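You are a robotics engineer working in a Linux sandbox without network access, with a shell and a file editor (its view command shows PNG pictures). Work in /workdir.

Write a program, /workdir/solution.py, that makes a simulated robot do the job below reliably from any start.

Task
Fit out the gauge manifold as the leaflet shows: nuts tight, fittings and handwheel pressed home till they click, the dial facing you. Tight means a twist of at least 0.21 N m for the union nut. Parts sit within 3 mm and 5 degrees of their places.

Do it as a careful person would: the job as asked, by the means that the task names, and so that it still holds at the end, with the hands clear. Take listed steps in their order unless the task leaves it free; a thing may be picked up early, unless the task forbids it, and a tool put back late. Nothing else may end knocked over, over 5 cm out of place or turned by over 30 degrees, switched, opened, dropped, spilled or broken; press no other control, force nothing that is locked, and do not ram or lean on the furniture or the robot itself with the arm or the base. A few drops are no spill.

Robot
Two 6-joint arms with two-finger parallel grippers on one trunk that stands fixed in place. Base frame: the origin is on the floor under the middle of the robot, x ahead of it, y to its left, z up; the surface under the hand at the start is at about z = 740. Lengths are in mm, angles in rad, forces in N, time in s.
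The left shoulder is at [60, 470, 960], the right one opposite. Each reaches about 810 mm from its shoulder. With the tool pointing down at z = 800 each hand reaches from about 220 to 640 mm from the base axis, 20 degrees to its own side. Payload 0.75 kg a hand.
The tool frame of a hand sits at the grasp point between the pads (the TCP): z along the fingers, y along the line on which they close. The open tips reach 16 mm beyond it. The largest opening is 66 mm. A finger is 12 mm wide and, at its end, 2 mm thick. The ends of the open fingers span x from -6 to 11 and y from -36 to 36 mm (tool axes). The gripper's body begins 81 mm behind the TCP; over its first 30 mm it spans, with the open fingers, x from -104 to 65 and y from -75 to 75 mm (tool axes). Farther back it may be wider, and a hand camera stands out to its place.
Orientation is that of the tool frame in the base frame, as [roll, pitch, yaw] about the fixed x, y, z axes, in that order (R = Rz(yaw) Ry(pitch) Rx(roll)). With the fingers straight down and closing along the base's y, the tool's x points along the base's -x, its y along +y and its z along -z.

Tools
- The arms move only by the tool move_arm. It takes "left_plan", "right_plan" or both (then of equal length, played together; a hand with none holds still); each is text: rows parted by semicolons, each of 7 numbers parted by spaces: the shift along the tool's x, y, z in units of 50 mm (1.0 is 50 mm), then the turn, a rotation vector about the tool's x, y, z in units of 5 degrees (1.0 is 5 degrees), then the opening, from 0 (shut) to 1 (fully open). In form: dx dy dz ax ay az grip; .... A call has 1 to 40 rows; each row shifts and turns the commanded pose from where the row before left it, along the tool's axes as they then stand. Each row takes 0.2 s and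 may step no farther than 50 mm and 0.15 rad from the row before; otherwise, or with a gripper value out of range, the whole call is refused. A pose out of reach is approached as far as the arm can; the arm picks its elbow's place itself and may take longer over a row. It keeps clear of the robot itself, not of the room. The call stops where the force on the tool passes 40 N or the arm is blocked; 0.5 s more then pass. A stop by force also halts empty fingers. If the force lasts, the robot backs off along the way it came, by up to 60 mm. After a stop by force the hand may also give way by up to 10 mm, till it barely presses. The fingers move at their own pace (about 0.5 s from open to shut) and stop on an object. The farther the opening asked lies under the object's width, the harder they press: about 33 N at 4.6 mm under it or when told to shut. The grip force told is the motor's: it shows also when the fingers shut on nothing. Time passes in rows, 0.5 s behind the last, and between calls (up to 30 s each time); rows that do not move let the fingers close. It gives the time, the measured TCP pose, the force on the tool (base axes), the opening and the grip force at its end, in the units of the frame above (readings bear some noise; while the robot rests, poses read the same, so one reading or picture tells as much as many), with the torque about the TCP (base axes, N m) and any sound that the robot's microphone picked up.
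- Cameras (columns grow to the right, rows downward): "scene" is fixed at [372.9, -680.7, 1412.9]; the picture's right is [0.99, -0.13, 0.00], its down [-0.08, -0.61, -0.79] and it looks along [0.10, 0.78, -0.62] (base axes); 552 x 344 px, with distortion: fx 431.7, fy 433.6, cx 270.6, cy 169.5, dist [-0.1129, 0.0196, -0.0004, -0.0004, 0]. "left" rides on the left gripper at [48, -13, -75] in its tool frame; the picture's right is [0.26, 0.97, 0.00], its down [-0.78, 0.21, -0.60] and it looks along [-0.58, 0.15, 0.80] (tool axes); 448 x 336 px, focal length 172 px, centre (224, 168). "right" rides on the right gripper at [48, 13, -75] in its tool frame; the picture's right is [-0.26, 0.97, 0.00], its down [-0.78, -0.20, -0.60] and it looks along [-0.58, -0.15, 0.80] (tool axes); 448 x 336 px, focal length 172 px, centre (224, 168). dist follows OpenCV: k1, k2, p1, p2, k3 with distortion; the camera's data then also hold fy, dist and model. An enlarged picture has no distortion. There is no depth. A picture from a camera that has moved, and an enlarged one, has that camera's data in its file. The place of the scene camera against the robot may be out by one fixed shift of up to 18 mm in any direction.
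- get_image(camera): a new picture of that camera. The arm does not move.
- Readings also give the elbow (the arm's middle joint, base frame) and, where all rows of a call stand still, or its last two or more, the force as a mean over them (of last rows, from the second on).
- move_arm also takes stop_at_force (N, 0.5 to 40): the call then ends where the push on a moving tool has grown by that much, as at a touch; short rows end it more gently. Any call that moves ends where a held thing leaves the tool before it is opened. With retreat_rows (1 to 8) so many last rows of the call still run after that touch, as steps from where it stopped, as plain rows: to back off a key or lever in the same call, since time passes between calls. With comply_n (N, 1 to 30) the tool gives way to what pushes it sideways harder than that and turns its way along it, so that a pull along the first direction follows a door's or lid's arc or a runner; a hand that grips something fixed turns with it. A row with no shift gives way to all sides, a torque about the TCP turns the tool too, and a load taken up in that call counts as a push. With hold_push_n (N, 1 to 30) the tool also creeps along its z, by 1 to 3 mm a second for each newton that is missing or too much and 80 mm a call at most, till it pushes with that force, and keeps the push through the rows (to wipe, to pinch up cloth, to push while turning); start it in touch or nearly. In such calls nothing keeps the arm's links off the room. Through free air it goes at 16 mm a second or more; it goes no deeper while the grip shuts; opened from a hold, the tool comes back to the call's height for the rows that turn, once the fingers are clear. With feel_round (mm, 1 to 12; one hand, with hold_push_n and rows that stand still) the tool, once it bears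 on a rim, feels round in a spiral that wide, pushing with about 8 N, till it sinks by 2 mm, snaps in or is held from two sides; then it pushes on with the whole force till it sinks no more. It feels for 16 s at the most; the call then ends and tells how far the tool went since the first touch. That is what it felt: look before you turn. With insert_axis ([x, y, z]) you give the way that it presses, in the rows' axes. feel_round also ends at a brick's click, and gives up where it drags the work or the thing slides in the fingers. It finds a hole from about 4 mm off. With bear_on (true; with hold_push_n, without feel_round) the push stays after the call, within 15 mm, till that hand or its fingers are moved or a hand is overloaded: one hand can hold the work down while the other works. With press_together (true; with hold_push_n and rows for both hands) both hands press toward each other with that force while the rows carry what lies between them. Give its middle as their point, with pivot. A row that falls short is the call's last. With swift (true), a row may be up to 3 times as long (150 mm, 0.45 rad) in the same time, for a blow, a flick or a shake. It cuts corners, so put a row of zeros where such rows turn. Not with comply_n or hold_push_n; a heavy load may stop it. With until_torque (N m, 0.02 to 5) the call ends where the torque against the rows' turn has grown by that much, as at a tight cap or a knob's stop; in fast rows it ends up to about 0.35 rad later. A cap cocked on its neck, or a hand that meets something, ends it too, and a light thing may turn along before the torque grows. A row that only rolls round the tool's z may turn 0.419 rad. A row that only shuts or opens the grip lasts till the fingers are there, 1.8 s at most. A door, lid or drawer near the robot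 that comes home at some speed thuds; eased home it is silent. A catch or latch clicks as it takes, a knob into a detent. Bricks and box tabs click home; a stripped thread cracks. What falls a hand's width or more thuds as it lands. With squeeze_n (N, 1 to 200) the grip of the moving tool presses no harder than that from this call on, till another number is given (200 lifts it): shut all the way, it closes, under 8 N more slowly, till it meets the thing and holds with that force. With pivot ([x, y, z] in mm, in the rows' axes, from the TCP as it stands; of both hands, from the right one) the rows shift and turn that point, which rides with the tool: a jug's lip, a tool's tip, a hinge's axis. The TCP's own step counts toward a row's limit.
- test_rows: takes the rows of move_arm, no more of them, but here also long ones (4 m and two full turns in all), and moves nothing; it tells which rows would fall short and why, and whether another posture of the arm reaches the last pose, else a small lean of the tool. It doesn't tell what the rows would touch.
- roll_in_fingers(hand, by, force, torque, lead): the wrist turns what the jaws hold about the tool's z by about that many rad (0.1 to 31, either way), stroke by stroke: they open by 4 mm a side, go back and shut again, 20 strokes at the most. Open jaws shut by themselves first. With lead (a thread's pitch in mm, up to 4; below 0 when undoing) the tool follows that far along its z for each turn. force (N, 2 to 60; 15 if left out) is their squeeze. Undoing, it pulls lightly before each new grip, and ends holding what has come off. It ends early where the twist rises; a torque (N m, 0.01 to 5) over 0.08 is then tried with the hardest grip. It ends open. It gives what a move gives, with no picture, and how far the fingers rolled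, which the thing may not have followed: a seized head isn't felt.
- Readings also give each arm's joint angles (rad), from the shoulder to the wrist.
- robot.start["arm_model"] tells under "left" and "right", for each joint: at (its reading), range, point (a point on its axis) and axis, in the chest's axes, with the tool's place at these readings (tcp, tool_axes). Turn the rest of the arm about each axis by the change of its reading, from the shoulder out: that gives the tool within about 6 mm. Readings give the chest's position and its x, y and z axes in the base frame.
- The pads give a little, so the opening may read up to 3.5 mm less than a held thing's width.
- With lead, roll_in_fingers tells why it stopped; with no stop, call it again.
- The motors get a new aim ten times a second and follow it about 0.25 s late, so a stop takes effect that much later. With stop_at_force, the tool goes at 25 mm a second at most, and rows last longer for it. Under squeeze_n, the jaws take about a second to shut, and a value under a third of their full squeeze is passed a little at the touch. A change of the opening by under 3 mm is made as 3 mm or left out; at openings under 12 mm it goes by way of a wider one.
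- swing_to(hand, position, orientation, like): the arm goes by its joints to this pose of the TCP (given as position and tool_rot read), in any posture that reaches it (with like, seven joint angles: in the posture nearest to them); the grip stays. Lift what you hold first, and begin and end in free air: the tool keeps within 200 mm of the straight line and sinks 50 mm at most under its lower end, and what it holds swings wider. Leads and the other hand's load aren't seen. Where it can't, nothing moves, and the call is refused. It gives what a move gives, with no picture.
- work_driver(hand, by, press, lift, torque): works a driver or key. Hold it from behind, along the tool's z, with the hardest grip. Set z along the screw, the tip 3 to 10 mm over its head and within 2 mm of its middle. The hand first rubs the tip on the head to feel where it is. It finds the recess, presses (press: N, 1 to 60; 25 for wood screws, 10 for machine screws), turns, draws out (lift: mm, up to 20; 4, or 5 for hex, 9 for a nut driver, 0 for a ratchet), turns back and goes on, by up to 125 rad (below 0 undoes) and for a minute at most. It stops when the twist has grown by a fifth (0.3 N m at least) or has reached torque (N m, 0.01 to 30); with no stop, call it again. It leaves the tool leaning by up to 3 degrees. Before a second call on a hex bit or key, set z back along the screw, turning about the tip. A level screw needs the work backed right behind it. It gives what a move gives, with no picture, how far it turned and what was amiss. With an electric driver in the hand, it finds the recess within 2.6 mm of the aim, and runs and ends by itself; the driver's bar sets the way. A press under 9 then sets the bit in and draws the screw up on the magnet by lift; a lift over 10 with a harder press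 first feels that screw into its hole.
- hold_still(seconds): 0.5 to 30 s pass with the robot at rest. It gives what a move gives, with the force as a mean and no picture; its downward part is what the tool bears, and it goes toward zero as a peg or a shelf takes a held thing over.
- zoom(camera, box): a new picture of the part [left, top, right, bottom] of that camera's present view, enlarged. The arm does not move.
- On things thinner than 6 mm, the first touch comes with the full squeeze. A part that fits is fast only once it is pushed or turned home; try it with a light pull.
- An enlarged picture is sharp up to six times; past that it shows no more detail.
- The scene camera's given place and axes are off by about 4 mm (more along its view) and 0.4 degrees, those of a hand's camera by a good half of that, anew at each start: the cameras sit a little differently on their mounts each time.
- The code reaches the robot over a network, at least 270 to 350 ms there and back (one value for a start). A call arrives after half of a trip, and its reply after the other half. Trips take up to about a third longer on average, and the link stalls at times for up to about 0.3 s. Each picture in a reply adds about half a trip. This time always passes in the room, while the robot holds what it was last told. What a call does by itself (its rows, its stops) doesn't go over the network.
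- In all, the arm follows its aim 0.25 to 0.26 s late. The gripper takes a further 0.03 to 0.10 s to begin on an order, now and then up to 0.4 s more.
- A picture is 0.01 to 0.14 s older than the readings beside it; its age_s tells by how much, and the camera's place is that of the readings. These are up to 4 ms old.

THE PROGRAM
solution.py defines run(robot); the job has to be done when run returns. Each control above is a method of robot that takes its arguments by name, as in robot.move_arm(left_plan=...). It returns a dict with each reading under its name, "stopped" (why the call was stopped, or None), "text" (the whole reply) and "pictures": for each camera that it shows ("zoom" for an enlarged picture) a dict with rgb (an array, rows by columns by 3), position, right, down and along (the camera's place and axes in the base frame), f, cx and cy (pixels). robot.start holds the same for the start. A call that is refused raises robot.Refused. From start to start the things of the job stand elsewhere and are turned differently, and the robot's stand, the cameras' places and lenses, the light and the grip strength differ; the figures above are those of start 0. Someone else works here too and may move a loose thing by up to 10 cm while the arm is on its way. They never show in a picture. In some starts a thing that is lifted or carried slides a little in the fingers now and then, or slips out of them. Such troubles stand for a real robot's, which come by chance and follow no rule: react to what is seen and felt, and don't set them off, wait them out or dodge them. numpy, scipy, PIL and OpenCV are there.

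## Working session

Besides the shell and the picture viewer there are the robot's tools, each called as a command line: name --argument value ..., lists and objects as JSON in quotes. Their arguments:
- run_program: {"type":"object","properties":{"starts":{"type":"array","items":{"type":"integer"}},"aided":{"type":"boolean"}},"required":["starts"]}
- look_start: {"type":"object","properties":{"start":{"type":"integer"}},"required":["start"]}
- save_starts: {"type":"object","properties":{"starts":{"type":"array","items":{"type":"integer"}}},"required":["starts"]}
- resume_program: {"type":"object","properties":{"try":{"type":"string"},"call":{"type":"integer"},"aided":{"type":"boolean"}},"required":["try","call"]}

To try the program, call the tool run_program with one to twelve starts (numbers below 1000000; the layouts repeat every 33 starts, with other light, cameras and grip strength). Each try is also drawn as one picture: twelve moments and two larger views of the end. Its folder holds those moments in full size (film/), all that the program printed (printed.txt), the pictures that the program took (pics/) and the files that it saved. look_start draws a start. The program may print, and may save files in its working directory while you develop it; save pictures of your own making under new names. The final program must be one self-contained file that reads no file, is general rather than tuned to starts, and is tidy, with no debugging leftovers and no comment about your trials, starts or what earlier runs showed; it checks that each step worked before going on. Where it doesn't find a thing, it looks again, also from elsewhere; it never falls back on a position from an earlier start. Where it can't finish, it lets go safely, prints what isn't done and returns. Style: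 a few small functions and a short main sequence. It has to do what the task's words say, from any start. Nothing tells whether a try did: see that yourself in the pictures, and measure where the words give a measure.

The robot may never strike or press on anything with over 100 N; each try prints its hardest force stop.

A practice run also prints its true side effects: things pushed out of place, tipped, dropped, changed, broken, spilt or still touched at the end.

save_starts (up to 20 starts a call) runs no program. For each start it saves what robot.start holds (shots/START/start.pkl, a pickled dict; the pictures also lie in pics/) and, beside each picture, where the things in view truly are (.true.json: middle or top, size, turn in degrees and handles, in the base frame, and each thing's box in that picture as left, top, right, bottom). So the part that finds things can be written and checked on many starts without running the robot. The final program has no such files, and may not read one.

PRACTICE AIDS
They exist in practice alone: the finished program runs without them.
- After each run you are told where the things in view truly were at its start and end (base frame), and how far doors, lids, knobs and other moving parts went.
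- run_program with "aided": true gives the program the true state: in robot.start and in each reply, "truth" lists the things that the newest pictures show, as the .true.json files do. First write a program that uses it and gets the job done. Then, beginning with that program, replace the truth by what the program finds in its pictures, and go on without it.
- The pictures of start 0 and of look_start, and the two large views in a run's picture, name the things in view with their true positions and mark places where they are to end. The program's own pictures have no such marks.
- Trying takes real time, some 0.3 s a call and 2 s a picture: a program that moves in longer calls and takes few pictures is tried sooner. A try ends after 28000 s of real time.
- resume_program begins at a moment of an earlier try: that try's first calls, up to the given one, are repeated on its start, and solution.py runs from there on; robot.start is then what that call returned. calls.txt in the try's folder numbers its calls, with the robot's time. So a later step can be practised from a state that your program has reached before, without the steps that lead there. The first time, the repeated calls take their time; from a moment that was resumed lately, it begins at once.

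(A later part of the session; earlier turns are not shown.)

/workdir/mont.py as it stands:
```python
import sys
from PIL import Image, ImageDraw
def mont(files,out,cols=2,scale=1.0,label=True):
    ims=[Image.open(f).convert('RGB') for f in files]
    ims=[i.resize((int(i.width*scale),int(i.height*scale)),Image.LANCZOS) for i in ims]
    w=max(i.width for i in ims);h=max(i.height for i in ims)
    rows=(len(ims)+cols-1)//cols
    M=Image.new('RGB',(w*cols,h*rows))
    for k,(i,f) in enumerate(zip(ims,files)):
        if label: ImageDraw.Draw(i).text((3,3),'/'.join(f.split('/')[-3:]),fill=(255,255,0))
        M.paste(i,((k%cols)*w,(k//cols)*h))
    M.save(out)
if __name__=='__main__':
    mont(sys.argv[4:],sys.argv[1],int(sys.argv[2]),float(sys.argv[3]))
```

View /tmp/a.png

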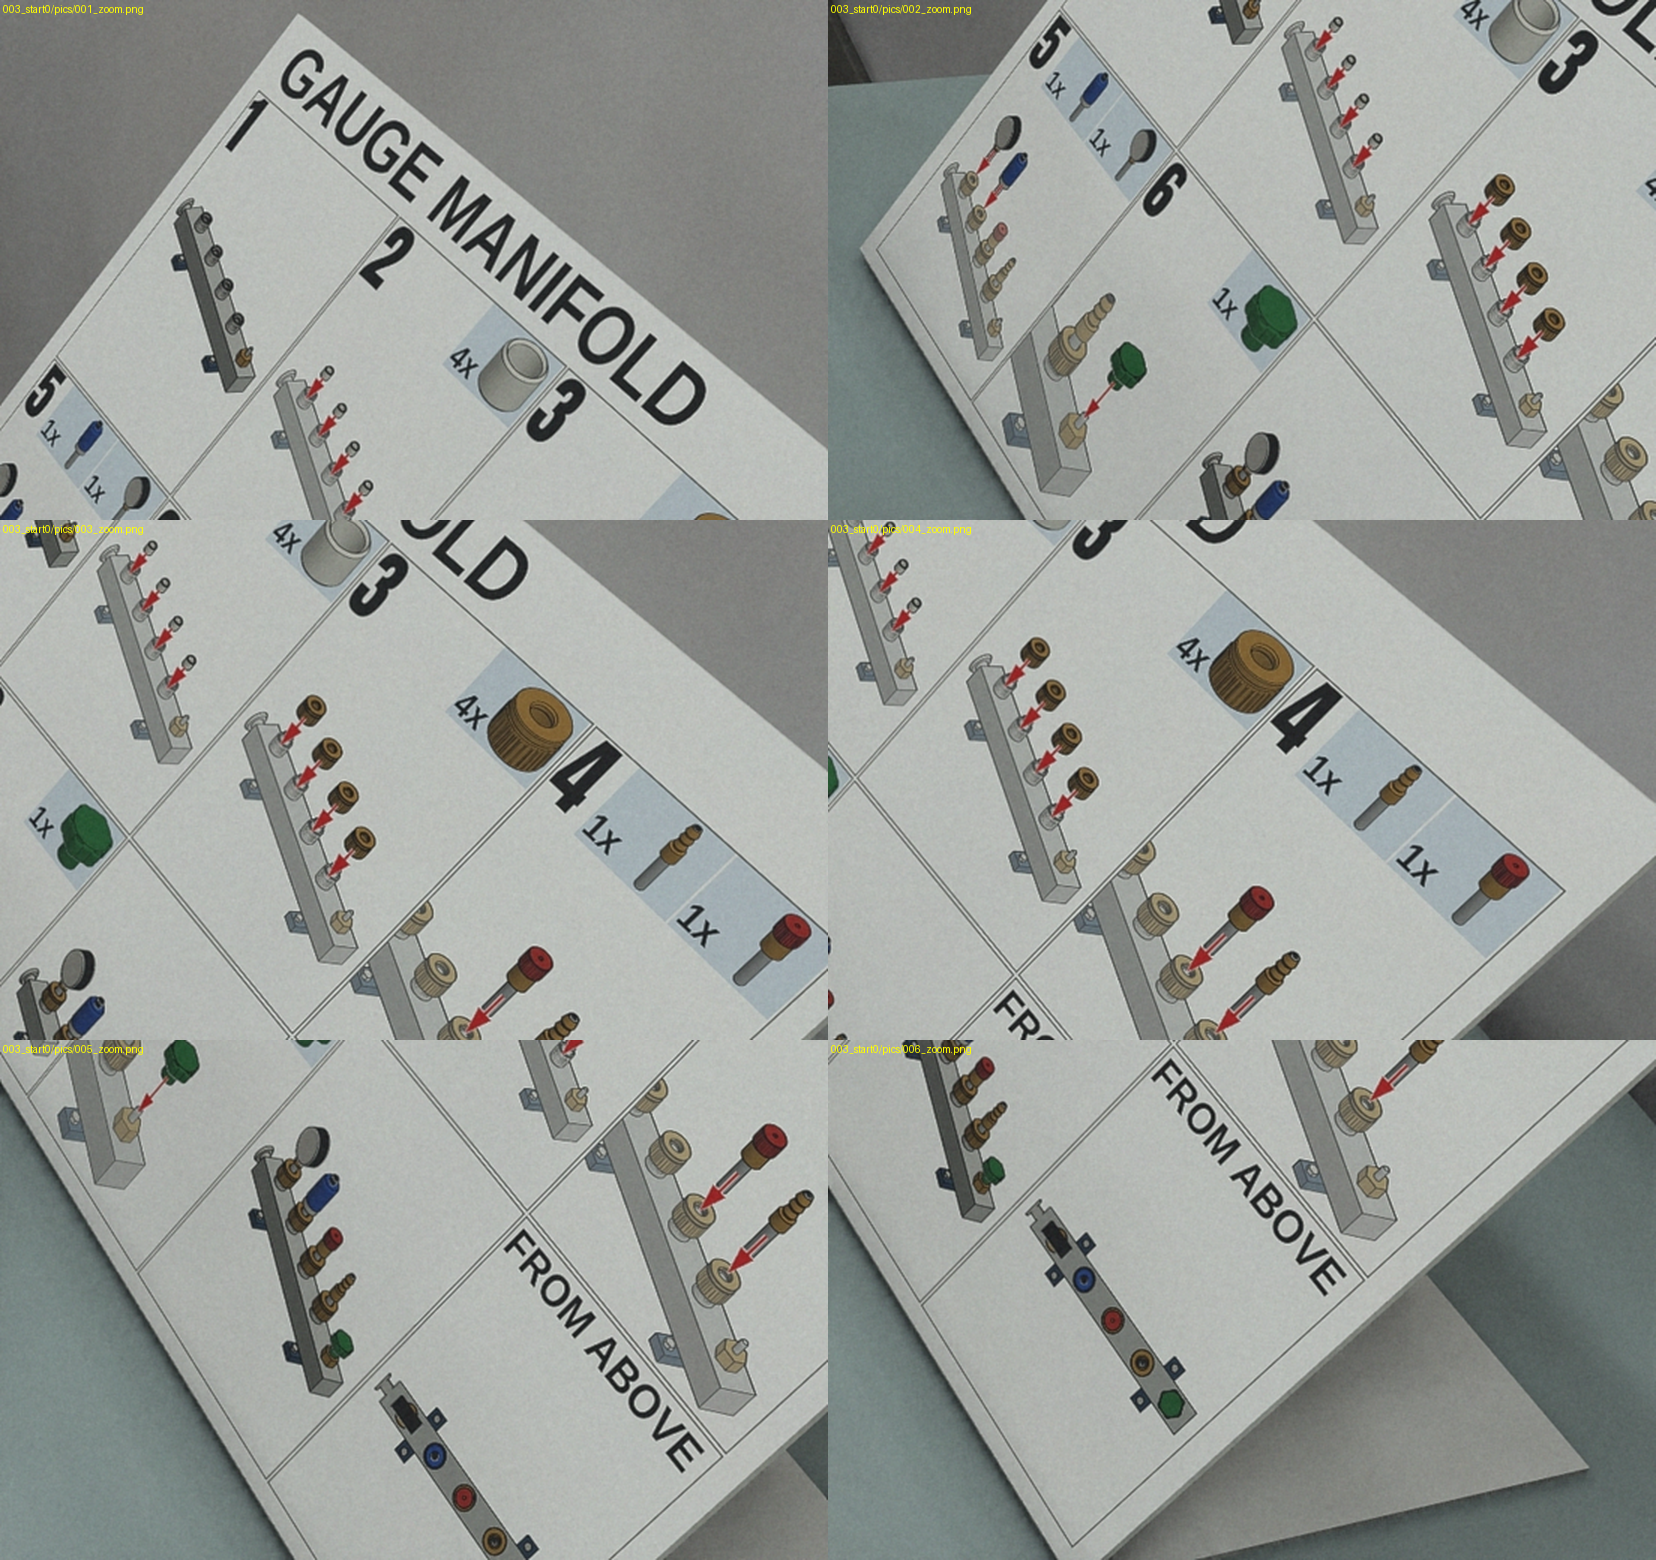

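View /tmp/b.png

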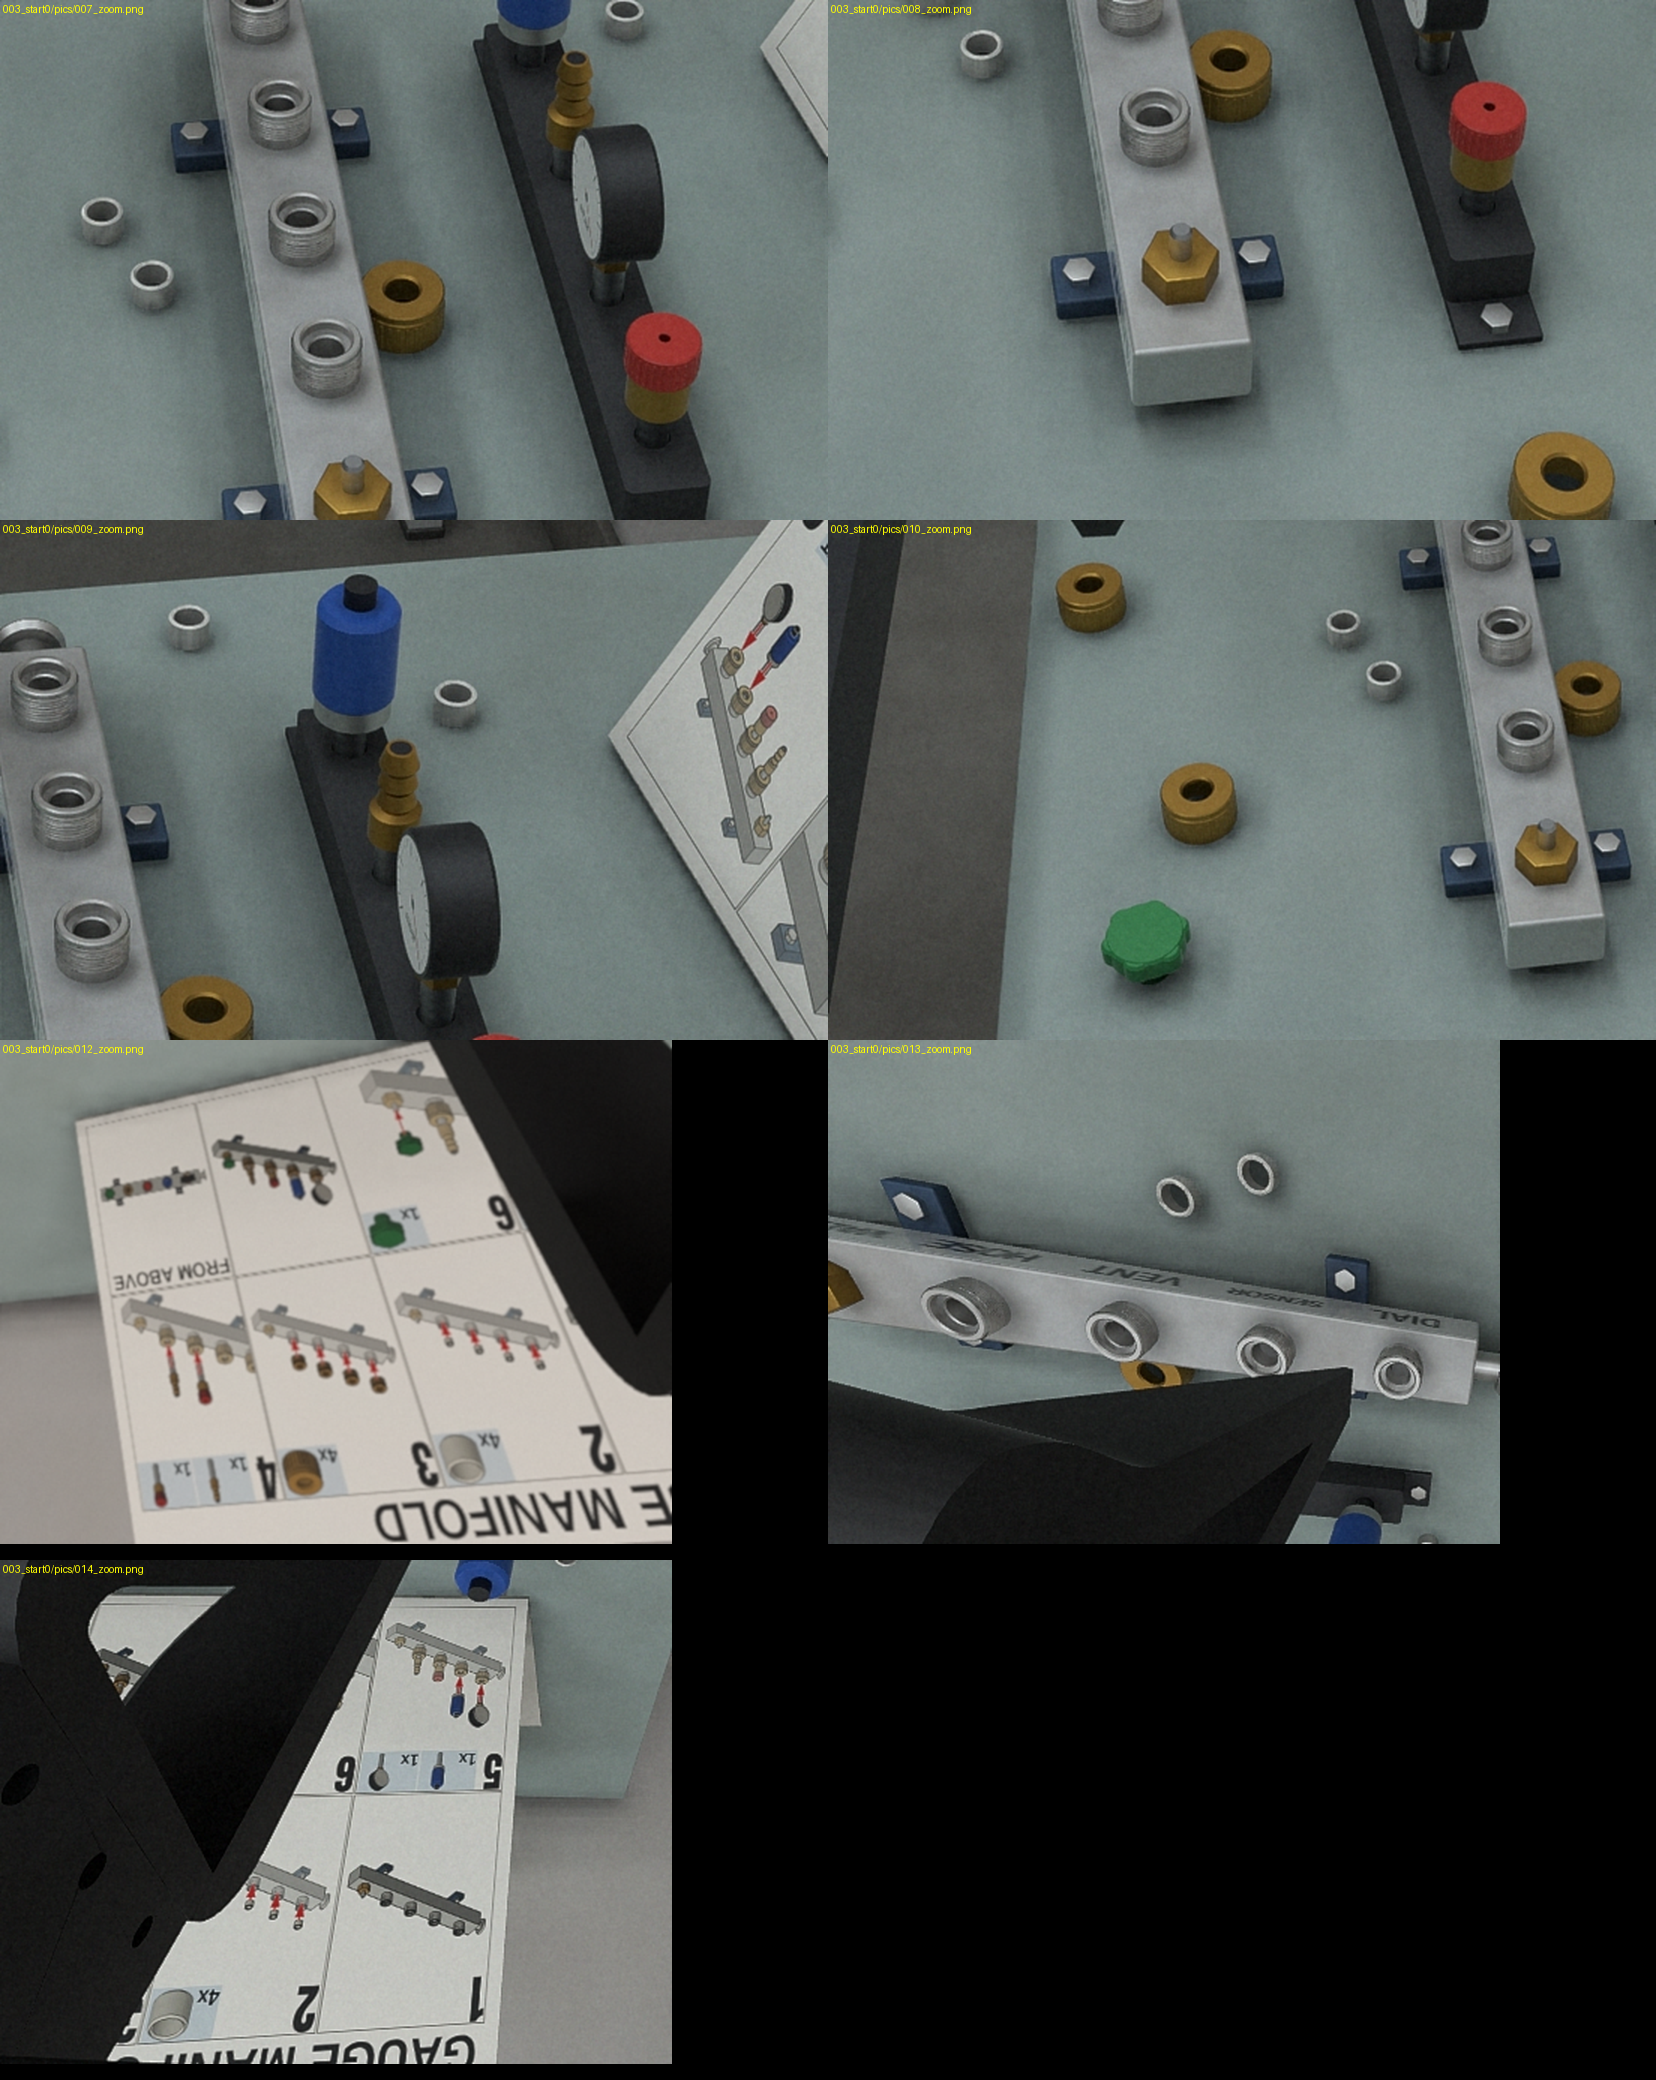

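View /workdir/runs/003_start0/film.png

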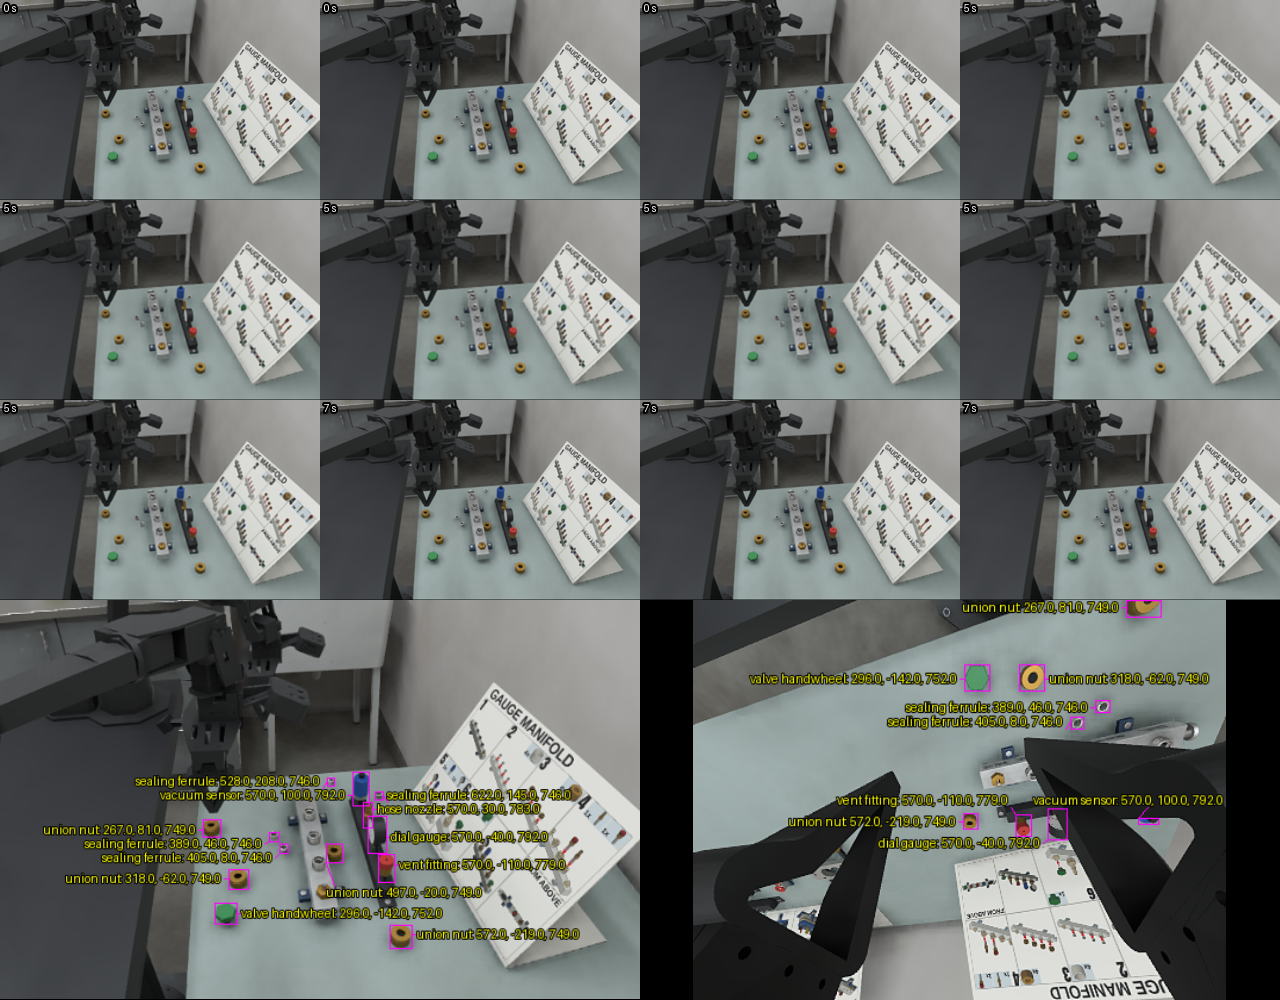

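```bash
cd /workdir; python3 mont.py /tmp/a.png 3 1.0 shots/{0,1,2,3,4,5,6,7,8,9,10,11}/pics/000_scene.png; python3 mont.py /tmp/b.png 4 1.0 shots/{0,1,2,3,4,5,6,7,8,9,10,11}/pics/000_right.png
python3 - <<'E'
import json
for s in range(20):
    T={}
    for c in ('scene','left','right'):
        for t in json.load(open(f'/workdir/shots/{s}/pics/000_{c}.true.json'))['things']:
            T[(t['name'],tuple(t['centre']))]=t
    print(s,'; '.join(f"{k[0].split()[-1][:4]} {int(k[1][0])},{int(k[1][1])},{int(k[1][2])}"+(f" y{int(T[k]['yaw'])}" if 'dial' in k[0] else '')+(f" TILT{T[k]['tilt']}" if T[k]['tilt'] else '') for k in sorted(T)))
E
```

```text
0 gaug 570,-40,792 y-90; nozz 570,30,783; ferr 389,46,746; ferr 405,8,746; ferr 528,208,746; ferr 622,145,746; nut 267,81,749; nut 318,-62,749; nut 497,-20,749; nut 572,-219,749; sens 570,100,792; hand 296,-142,752; fitt 570,-110,779
1 gaug 520,110,792 y-90; nozz 520,180,783; ferr 282,128,746; ferr 443,84,746; ferr 634,114,746; nut 282,-24,749; nut 356,139,749; nut 401,-66,749; nut 469,-59,749; sens 520,250,792; hand 312,297,752; fitt 520,40,779
2 gaug 570,-90,792 y-90; nozz 570,-20,783; ferr 326,-61,746; ferr 383,173,746; ferr 418,-63,746; ferr 522,-7,746; nut 402,111,749; nut 484,143,749; nut 498,-99,749; nut 668,-100,749; sens 570,50,792; hand 316,70,752; fitt 570,-160,779
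3 gaug 570,60,792 y-90; nozz 570,130,783; ferr 419,270,746; ferr 430,65,746; ferr 507,151,746; ferr 684,176,746; nut 299,-138,749; nut 304,179,749; nut 370,253,749; nut 517,-101,749; sens 570,200,792; hand 325,-20,752; fitt 570,-10,779
4 gaug 570,10,792 y-90; nozz 570,80,783; ferr 368,161,746; ferr 370,-115,746; ferr 391,-2,746; nut 293,25,749; nut 306,141,749; nut 494,225,749; nut 635,114,749; sens 570,150,792; hand 416,41,752; fitt 570,-60,779
5 gaug 570,-40,792 y-90; nozz 570,30,783; ferr 276,120,746; ferr 380,16,746; ferr 489,127,746; ferr 526,28,746; nut 275,-151,749; nut 318,-4,749; nut 359,-276,749; nut 450,-264,749; sens 570,100,792; hand 423,212,752; fitt 570,-110,779
6 gaug 570,-140,792 y-90; nozz 570,-70,783; ferr 404,-162,746; ferr 431,-76,746; ferr 475,118,746; ferr 505,42,746; nut 296,97,749; nut 398,-301,749; nut 557,-327,749; nut 649,-186,749; sens 570,0,792; hand 310,-130,752; fitt 570,-210,779
7 gaug 570,60,792 y-90; nozz 570,130,783; ferr 293,232,746; ferr 371,125,746; ferr 415,280,746; ferr 525,254,746; nut 366,202,749; nut 406,66,749; nut 412,-143,749; nut 515,-121,749; sens 570,200,792; hand 292,-171,752; fitt 570,-10,779
8 gaug 620,10,792 y-90; nozz 620,80,783; ferr 324,113,746; ferr 407,254,746; ferr 416,48,746; ferr 477,-2,746; nut 310,258,749; nut 357,-207,749; nut 422,-32,749; nut 547,-112,749; sens 620,150,792; hand 402,198,752; fitt 620,-60,779
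9 gaug 570,-40,792 y-90; nozz 570,30,783; ferr 292,-27,746; ferr 329,-39,746; ferr 376,48,746; ferr 492,186,746; nut 346,-213,749; nut 576,-193,749; nut 638,-156,749; nut 642,44,749; sens 570,100,792; hand 297,-130,752; fitt 570,-110,779
10 gaug 570,-40,792 y-90; nozz 570,30,783; ferr 344,26,746; ferr 367,-175,746; ferr 381,64,746; nut 328,172,749; nut 332,-129,749; nut 353,-57,749; nut 502,-14,749; sens 570,100,792; hand 298,-215,752; fitt 570,-110,779; plat 560,-635,752
11 gaug 570,10,792 y-90; nozz 570,80,783; ferr 287,210,746; ferr 300,155,746; ferr 322,-55,746; ferr 504,225,746; nut 334,29,749; nut 418,79,749; nut 502,-7,749; nut 629,186,749; sens 570,150,792; hand 493,-164,752; fitt 570,-60,779
12 gaug 620,-40,792 y-90; nozz 620,30,783; ferr 407,159,746; ferr 408,221,746; ferr 538,214,746; ferr 552,156,746; nut 325,-101,749; nut 387,87,749; nut 419,-178,749; nut 437,3,749; sens 620,100,792; hand 640,185,752; fitt 620,-110,779
13 gaug 570,-40,792 y-90; nozz 570,30,783; ferr 323,224,746; ferr 385,123,746; ferr 386,40,746; ferr 528,194,746; nut 303,-5,749; nut 347,-238,749; nut 376,-3,749; nut 504,29,749; sens 570,100,792; hand 348,-104,752; fitt 570,-110,779
14 gaug 570,-40,792 y-90; nozz 570,30,783; ferr 298,-135,746; ferr 325,112,746; ferr 350,211,746; ferr 490,215,746; nut 339,-215,749; nut 347,57,749; nut 390,-20,749; nut 632,127,749; sens 570,100,792; hand 304,-20,752; fitt 570,-110,779
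15 gaug 570,-90,792 y-90; nozz 570,-20,783; ferr 385,84,746; ferr 399,151,746; ferr 510,-106,746; ferr 515,-48,746; nut 278,-261,749; nut 321,-181,749; nut 389,-38,749; nut 408,-111,749; sens 570,50,792; hand 317,-110,752; fitt 570,-160,779
16 gaug 570,60,792 y-90; nozz 570,130,783; ferr 292,177,746; ferr 400,297,746; ferr 505,26,746; ferr 548,304,746; nut 361,160,749; nut 367,-23,749; nut 414,-166,749; nut 639,142,749; sens 570,200,792; hand 316,-80,752; fitt 570,-10,779
17 gaug 570,-90,792 y-90; nozz 570,-20,783; ferr 274,-187,746; ferr 315,-117,746; ferr 339,-65,746; ferr 407,-39,746; nut 315,107,749; nut 501,-54,749; nut 539,-312,749; nut 539,140,749; sens 570,50,792; hand 374,51,752; fitt 570,-160,779
18 gaug 570,-140,792 y-90; nozz 570,-70,783; ferr 260,39,746; ferr 271,-76,746; ferr 381,-4,746; ferr 511,-169,746; nut 339,75,749; nut 362,-111,749; nut 416,-129,749; nut 527,-312,749; sens 570,0,792; hand 303,-209,752; fitt 570,-210,779
19 gaug 520,60,792 y-90; nozz 520,130,783; ferr 225,202,746; ferr 251,75,746; ferr 439,-61,746; nut 281,-92,749; nut 289,27,749; nut 388,-116,749; nut 580,20,749; sens 520,200,792; hand 459,217,752; fitt 520,-10,779
```

View /tmp/a.png

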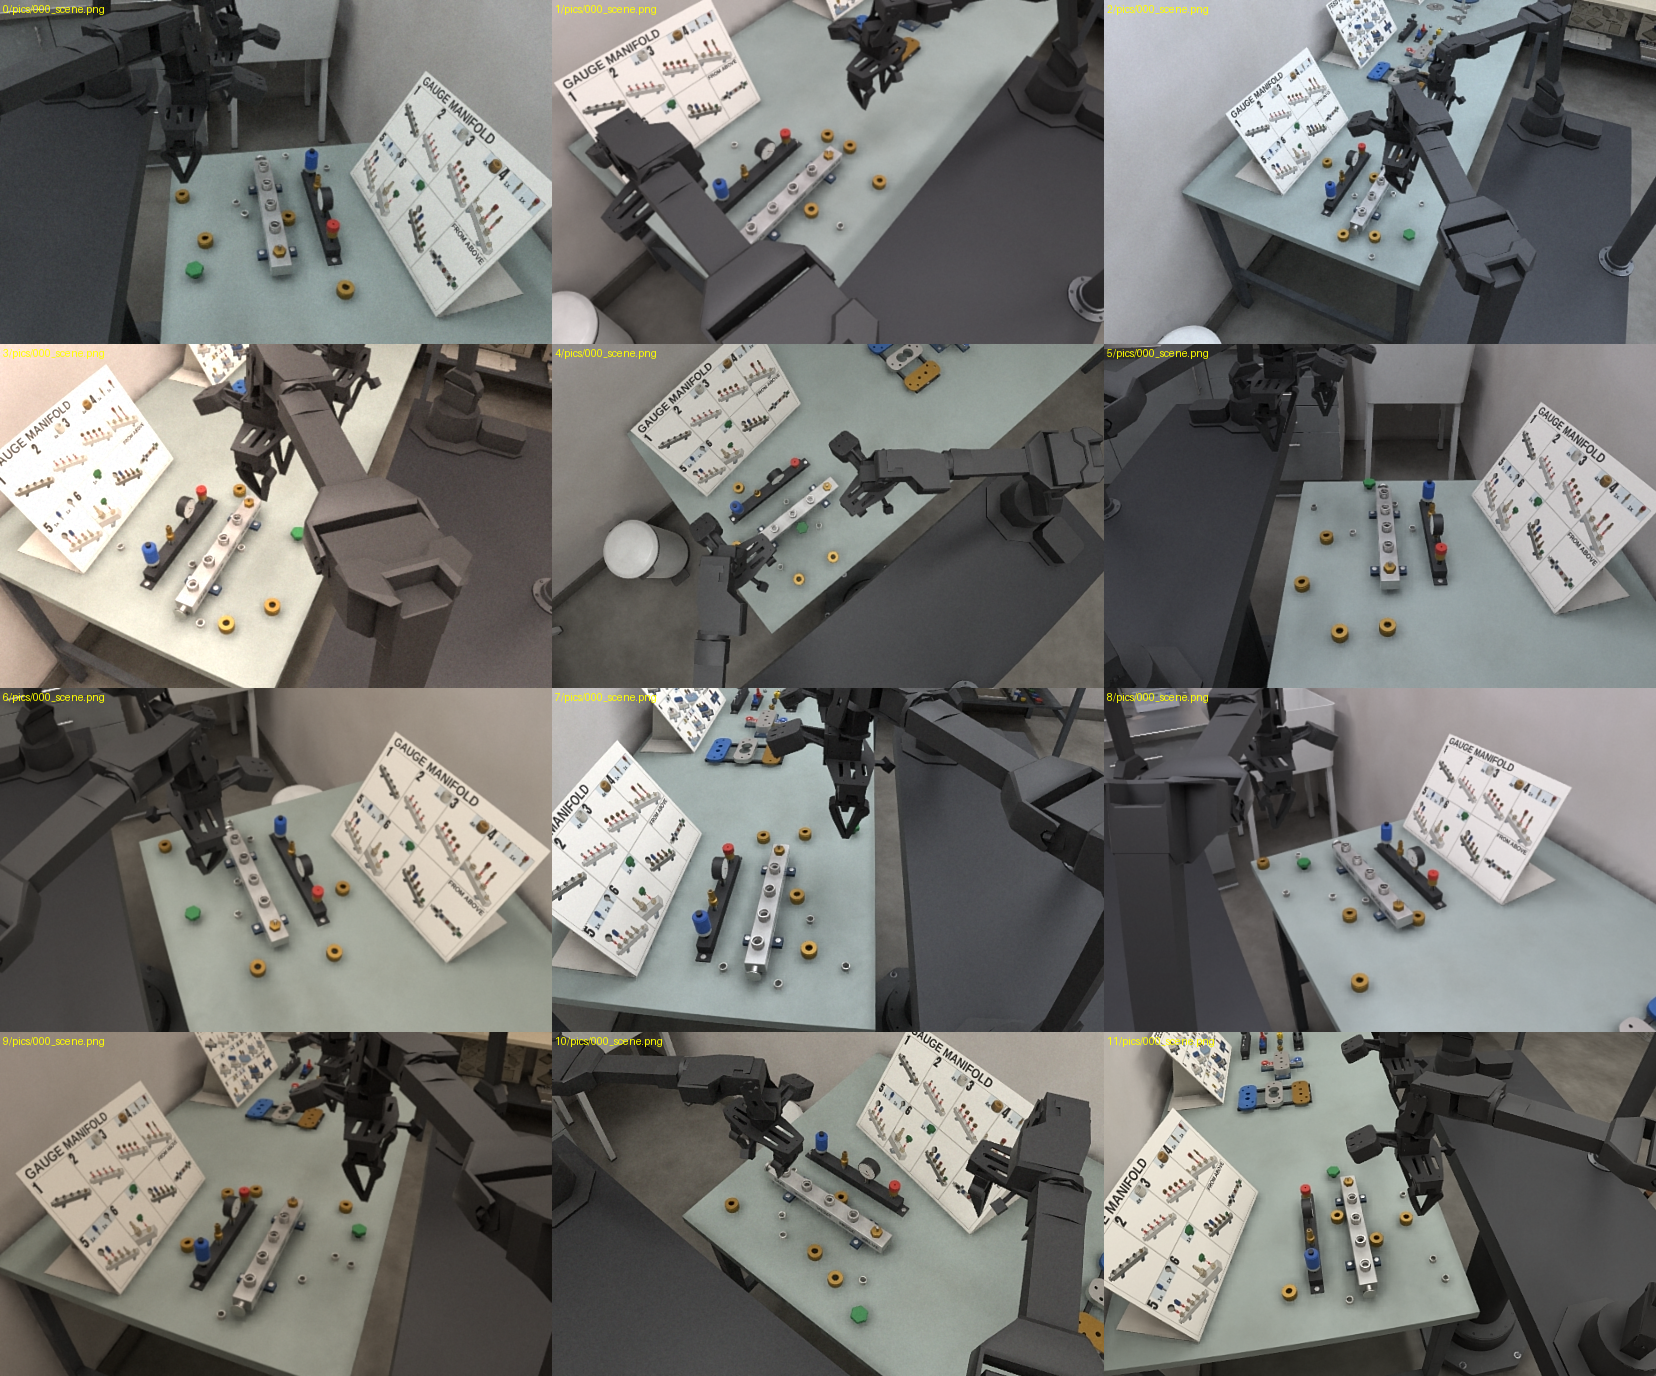

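View /tmp/b.png

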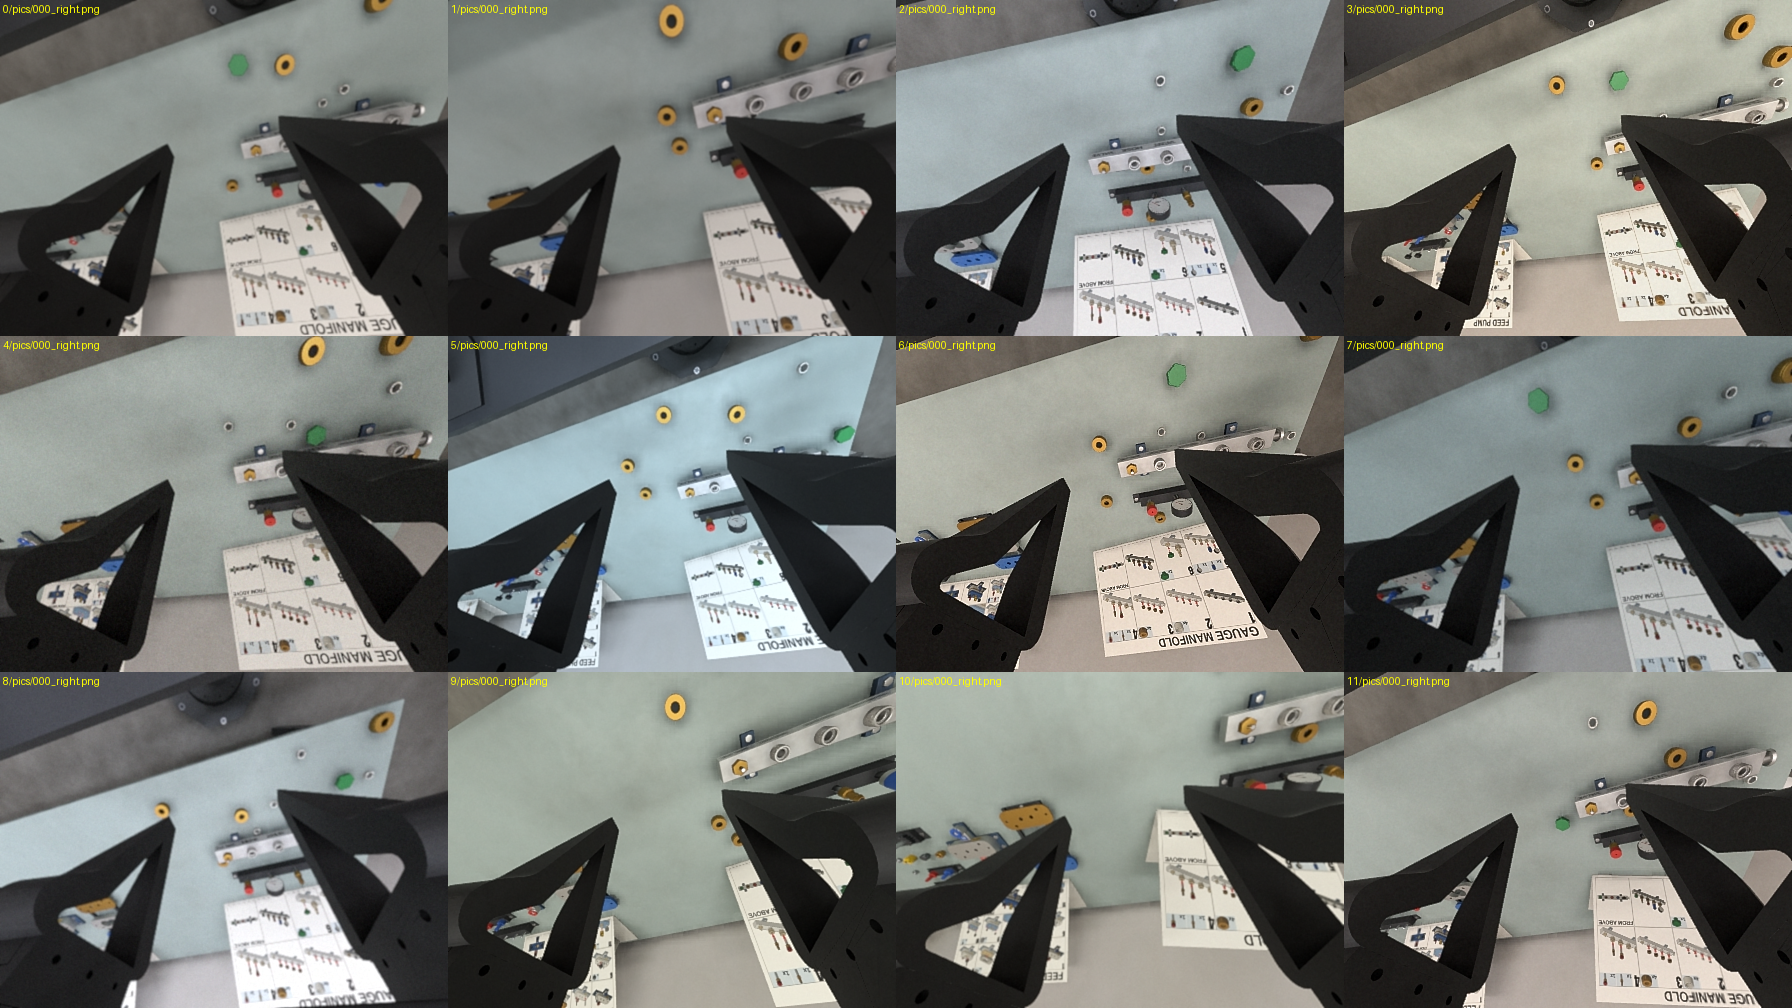

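```bash
cd /workdir; cat > solution.py <<'E'
import numpy as np, pickle, time
from scipy.spatial.transform import Rotation as Rot
np.set_printoptions(precision=2,suppress=True,linewidth=160)
DOWN=np.diag([-1.,1,-1])
def Rz(a): return Rot.from_euler('z',a,degrees=True).as_matrix()
def run(robot):
    LOG=[]
    last=[robot.start]
    cmd={h:(np.array(robot.start[h+'_position']),Rot.from_euler('xyz',robot.start[h+'_tool_rot']).as_matrix()) for h in('left','right')}
    def go(h,p,R,g=1,step=30,hold=0,**kw):
        p0,R0=cmd[h]; p=np.array(p,float)
        rv=Rot.from_matrix(R0.T@R).as_rotvec()
        n=int(max(1,np.ceil(np.linalg.norm(p-p0)/step),np.ceil(np.linalg.norm(rv)/0.12)))
        rows=[];Rc=R0
        for i in range(n):
            d=Rc.T@(p-p0)/n/50
            rows.append(' '.join(f'{v:.5f}' for v in [*d,*np.degrees(rv)/n/5,g]))
            Rc=Rc@Rot.from_rotvec(rv/n).as_matrix()
        rows+=[f'0 0 0 0 0 0 {g}']*hold
        t=time.time()
        r=robot.move_arm(**{h+'_plan':';'.join(rows)},**kw)
        cmd[h]=(p,R)
        Rm=Rot.from_euler('xyz',r[h+'_tool_rot']).as_matrix()
        print(h,p,'err',np.array(r[h+'_position'])-p,np.degrees(Rot.from_matrix(Rm@R.T).as_rotvec()),'F',r[h+'_wrist_force'],'t',r['t'],'real %.1f'%(time.time()-t),list(r['pictures']),r['stopped'])
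        LOG.append(r)
        return r
    r=go('right',[300,-330,980],DOWN)
    print(r['text'])
    go('left',[420,100,900],DOWN)
    go('left',[450,80,880],DOWN)
    for i in range(4): go('left',[450+i+1,80,880],DOWN)
    for i in range(4): go('left',[454,80+i+1,880],DOWN)
    for i in range(4): go('left',[454,84,880-i-1],DOWN)
    go('left',[454,84,876],DOWN,hold=10)
    go('left',[450,60,850],DOWN)
    t=time.time()
    r=robot.zoom(camera='left',box=[130,90,300,220]); print(time.time()-t)
    t=time.time()
    r=robot.get_image(camera='left'); print(time.time()-t,r['text'],r.keys())
    t=time.time()
    r=robot.hold_still(seconds=0.5); print(time.time()-t,r['text'])
    go('left',[450,0,850],DOWN)
    go('left',[450,-70,850],DOWN)
    go('left',[450,-120,850],DOWN)
    r=robot.zoom(camera='left',box=[130,90,300,220])
    go('left',[450,-120,880],DOWN,g=0,hold=3)
    go('left',[450,-120,880],DOWN,g=0.25,hold=3)
    go('left',[450,-120,880],DOWN,g=0.5,hold=3)
    go('left',[450,0,950],DOWN)
    go('left',[550,0,900],DOWN)
    pickle.dump(LOG,open('log.pkl','wb'))
E
```

```text
(no output)
```

run_program --starts '[0]'

```text
start 0: the program ran to its end; ended at 39 s after 29 calls; force stops 0; side effects: none; picture: runs/004_start0/film.png
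truly, at the start (base frame, mm): sealing ferrule middle [389.0, 46.0, 746.0], turned 141.0 degrees; sealing ferrule middle [405.0, 8.0, 746.0], turned 50.0 degrees; sealing ferrule middle [622.0, 145.0, 746.0], turned -171.0 degrees; sealing ferrule middle [528.0, 208.0, 746.0], turned -154.0 degrees; union nut middle [318.0, -62.0, 749.0], turned 62.0 degrees; dial gauge middle [570.0, -40.0, 792.0], turned -90.0 degrees; union nut middle [572.0, -219.0, 749.0], turned 45.0 degrees; vacuum sensor middle [570.0, 100.0, 792.0], turned -90.0 degrees; union nut middle [497.0, -20.0, 749.0], turned 105.0 degrees; vent fitting middle [570.0, -110.0, 779.0], turned -90.0 degrees; union nut middle [267.0, 81.0, 749.0], turned -156.0 degrees; hose nozzle middle [570.0, 30.0, 783.0], turned -90.0 degrees; valve handwheel middle [296.0, -142.0, 752.0], turned 15.0 degrees
truly, at the end (base frame, mm): sealing ferrule middle [389.0, 46.0, 746.0], turned 141.0 degrees; sealing ferrule middle [405.0, 8.0, 746.0], turned 50.0 degrees; sealing ferrule middle [622.0, 145.0, 746.0], turned -171.0 degrees; sealing ferrule middle [528.0, 208.0, 746.0], turned -154.0 degrees; union nut middle [318.0, -62.0, 749.0], turned 62.0 degrees; dial gauge middle [570.0, -40.0, 792.0], turned -90.0 degrees; union nut middle [572.0, -219.0, 749.0], turned 45.0 degrees; vacuum sensor middle [570.0, 100.0, 792.0], turned -90.0 degrees; union nut middle [497.0, -20.0, 749.0], turned 105.0 degrees; vent fitting middle [570.0, -110.0, 779.0], turned -90.0 degrees; hose nozzle middle [570.0, 30.0, 783.0], turned -90.0 degrees; valve handwheel middle [296.0, -142.0, 752.0], turned 15.0 degrees; leaflet middle [793.0, -79.0, 873.0], turned -84.0 degrees
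880.] err [-0.4 -1.9 -1. ] [0.03 0.11 0.02] F [7.1, -7.7, 2.9] t 13.8 real 0.4 [] None
left [454.  84. 879.] err [-0.6 -1.4 -1.1] [0.09 0.17 0.02] F [8.0, -8.4, 2.6] t 14.9 real 0.4 [] None
left [454.  84. 878.] err [-0.4 -1.5 -0.5] [0.03 0.11 0.02] F [7.9, -7.9, 3.2] t 16.0 real 0.4 [] None
left [454.  84. 877.] err [-0.1 -1.8  0.1] [-0.09 -0.    0.02] F [7.0, -7.2, 2.1] t 17.1 real 0.4 [] None
left [454.  84. 876.] err [ 0.1 -2.   0.8] [-0.09 -0.11 -0.03] F [4.2, -4.8, 2.4] t 18.3 real 0.5 [] None
left [454.  84. 876.] err [-0.1 -1.7  0.3] [-0.09  0.   -0.03] F [1.9, -3.2, 1.6] t 21.4 real 1.0 [] None
left [450.  60. 850.] err [1.9 1.3 3.5] [-0.21 -0.11 -0.03] F [-14.6, 15.8, -0.2] t 22.7 real 0.5 [] None
0.48301243782043457
0.3896617889404297 taken dict_keys(['stopped', 'text', 'taken', 'pictures'])
0.5315423011779785 t: 25.3
left_position: [452.1, 60.6, 853.3]
left_tool_rot: [-3.136, 0.003, -3.141]
left_wrist_force: [-9.9, 10.6, 0.8]
left_mean force: [-10.76, 11.94, 0.31]
left_ft_torque: [-0.04, 0.0, -0.05]
left_grip_width: 66.0
left_finger_force: 0.0
left_joint angles: [0.806, 0.887, 0.0, 0.853, 0.002, 1.396, 0.805]
left_elbow: [247.1, 275.2, 1103.8]
right_position: [299.4, -329.0, 978.1]
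right_tool_rot: [-3.14, -0.009, 3.138]
right_wrist_force: [3.7, 2.8, -1.5]
right_mean force: [3.61, 2.34, -0.34]
right_ft_torque: [-0.05, 0.04, -0.07]
right_grip_width: 66.0
right_finger_force: 0.0
right_joint angles: [0.531, -0.22, 0.0, 2.087, 0.003, 1.283, 0.531]
right_elbow: [54.0, -474.0, 1266.0]
chest position: [-0.0, 0.2, 960.0]
chest axes: [[1.0, 0.0, 0.0], [0.0, 1.0, 0.0], [0.0, 0.0, 1.0]]
left [450.   0. 850.] err [ 1.3 17.1  2.5] [-0.09 -0.11 -0.09] F [-7.7, 9.0, 0.6] t 26.7 real 0.5 [] None
left [450. -70. 850.] err [ 1.2 86.2  3.9] [-0.32 -0.23 -0.09] F [-6.4, 8.3, 1.1] t 27.8 real 0.4 [] None
left [ 450. -120.  850.] err [  0.6 134.4   3.9] [-0.32 -0.29 -0.09] F [-1.4, 0.8, 1.7] t 28.9 real 0.5 [] None
left [ 450. -120.  880.] err [ -3.8 139.2 -26.9] [ 1.01  0.8  -0.1 ] F [-1.2, 2.4, -3.6] t 31.1 real 0.7 [] None
left [ 450. -120.  880.] err [ -3.8 138.8 -29. ] [ 1.01  0.8  -0.1 ] F [8.8, -8.9, -2.6] t 33.0 real 0.6 [] None
left [ 450. -120.  880.] err [ -2.5 137.1 -14.8] [ 0.15 -0.   -0.09] F [-5.7, 6.0, -0.7] t 35.0 real 0.8 [] None
left [450.   0. 950.] err [ -3.3 135.  -24.5] [ 0.72  0.69 -0.1 ] F [14.7, -14.8, 0.4] t 36.9 real 0.7 [] None
left [550.   0. 900.] err [ -3.6 136.   -9.1] [-0.26 -0.4  -0.09] F [-16.8, 12.2, -1.6] t 38.5 real 0.6 [] None
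```

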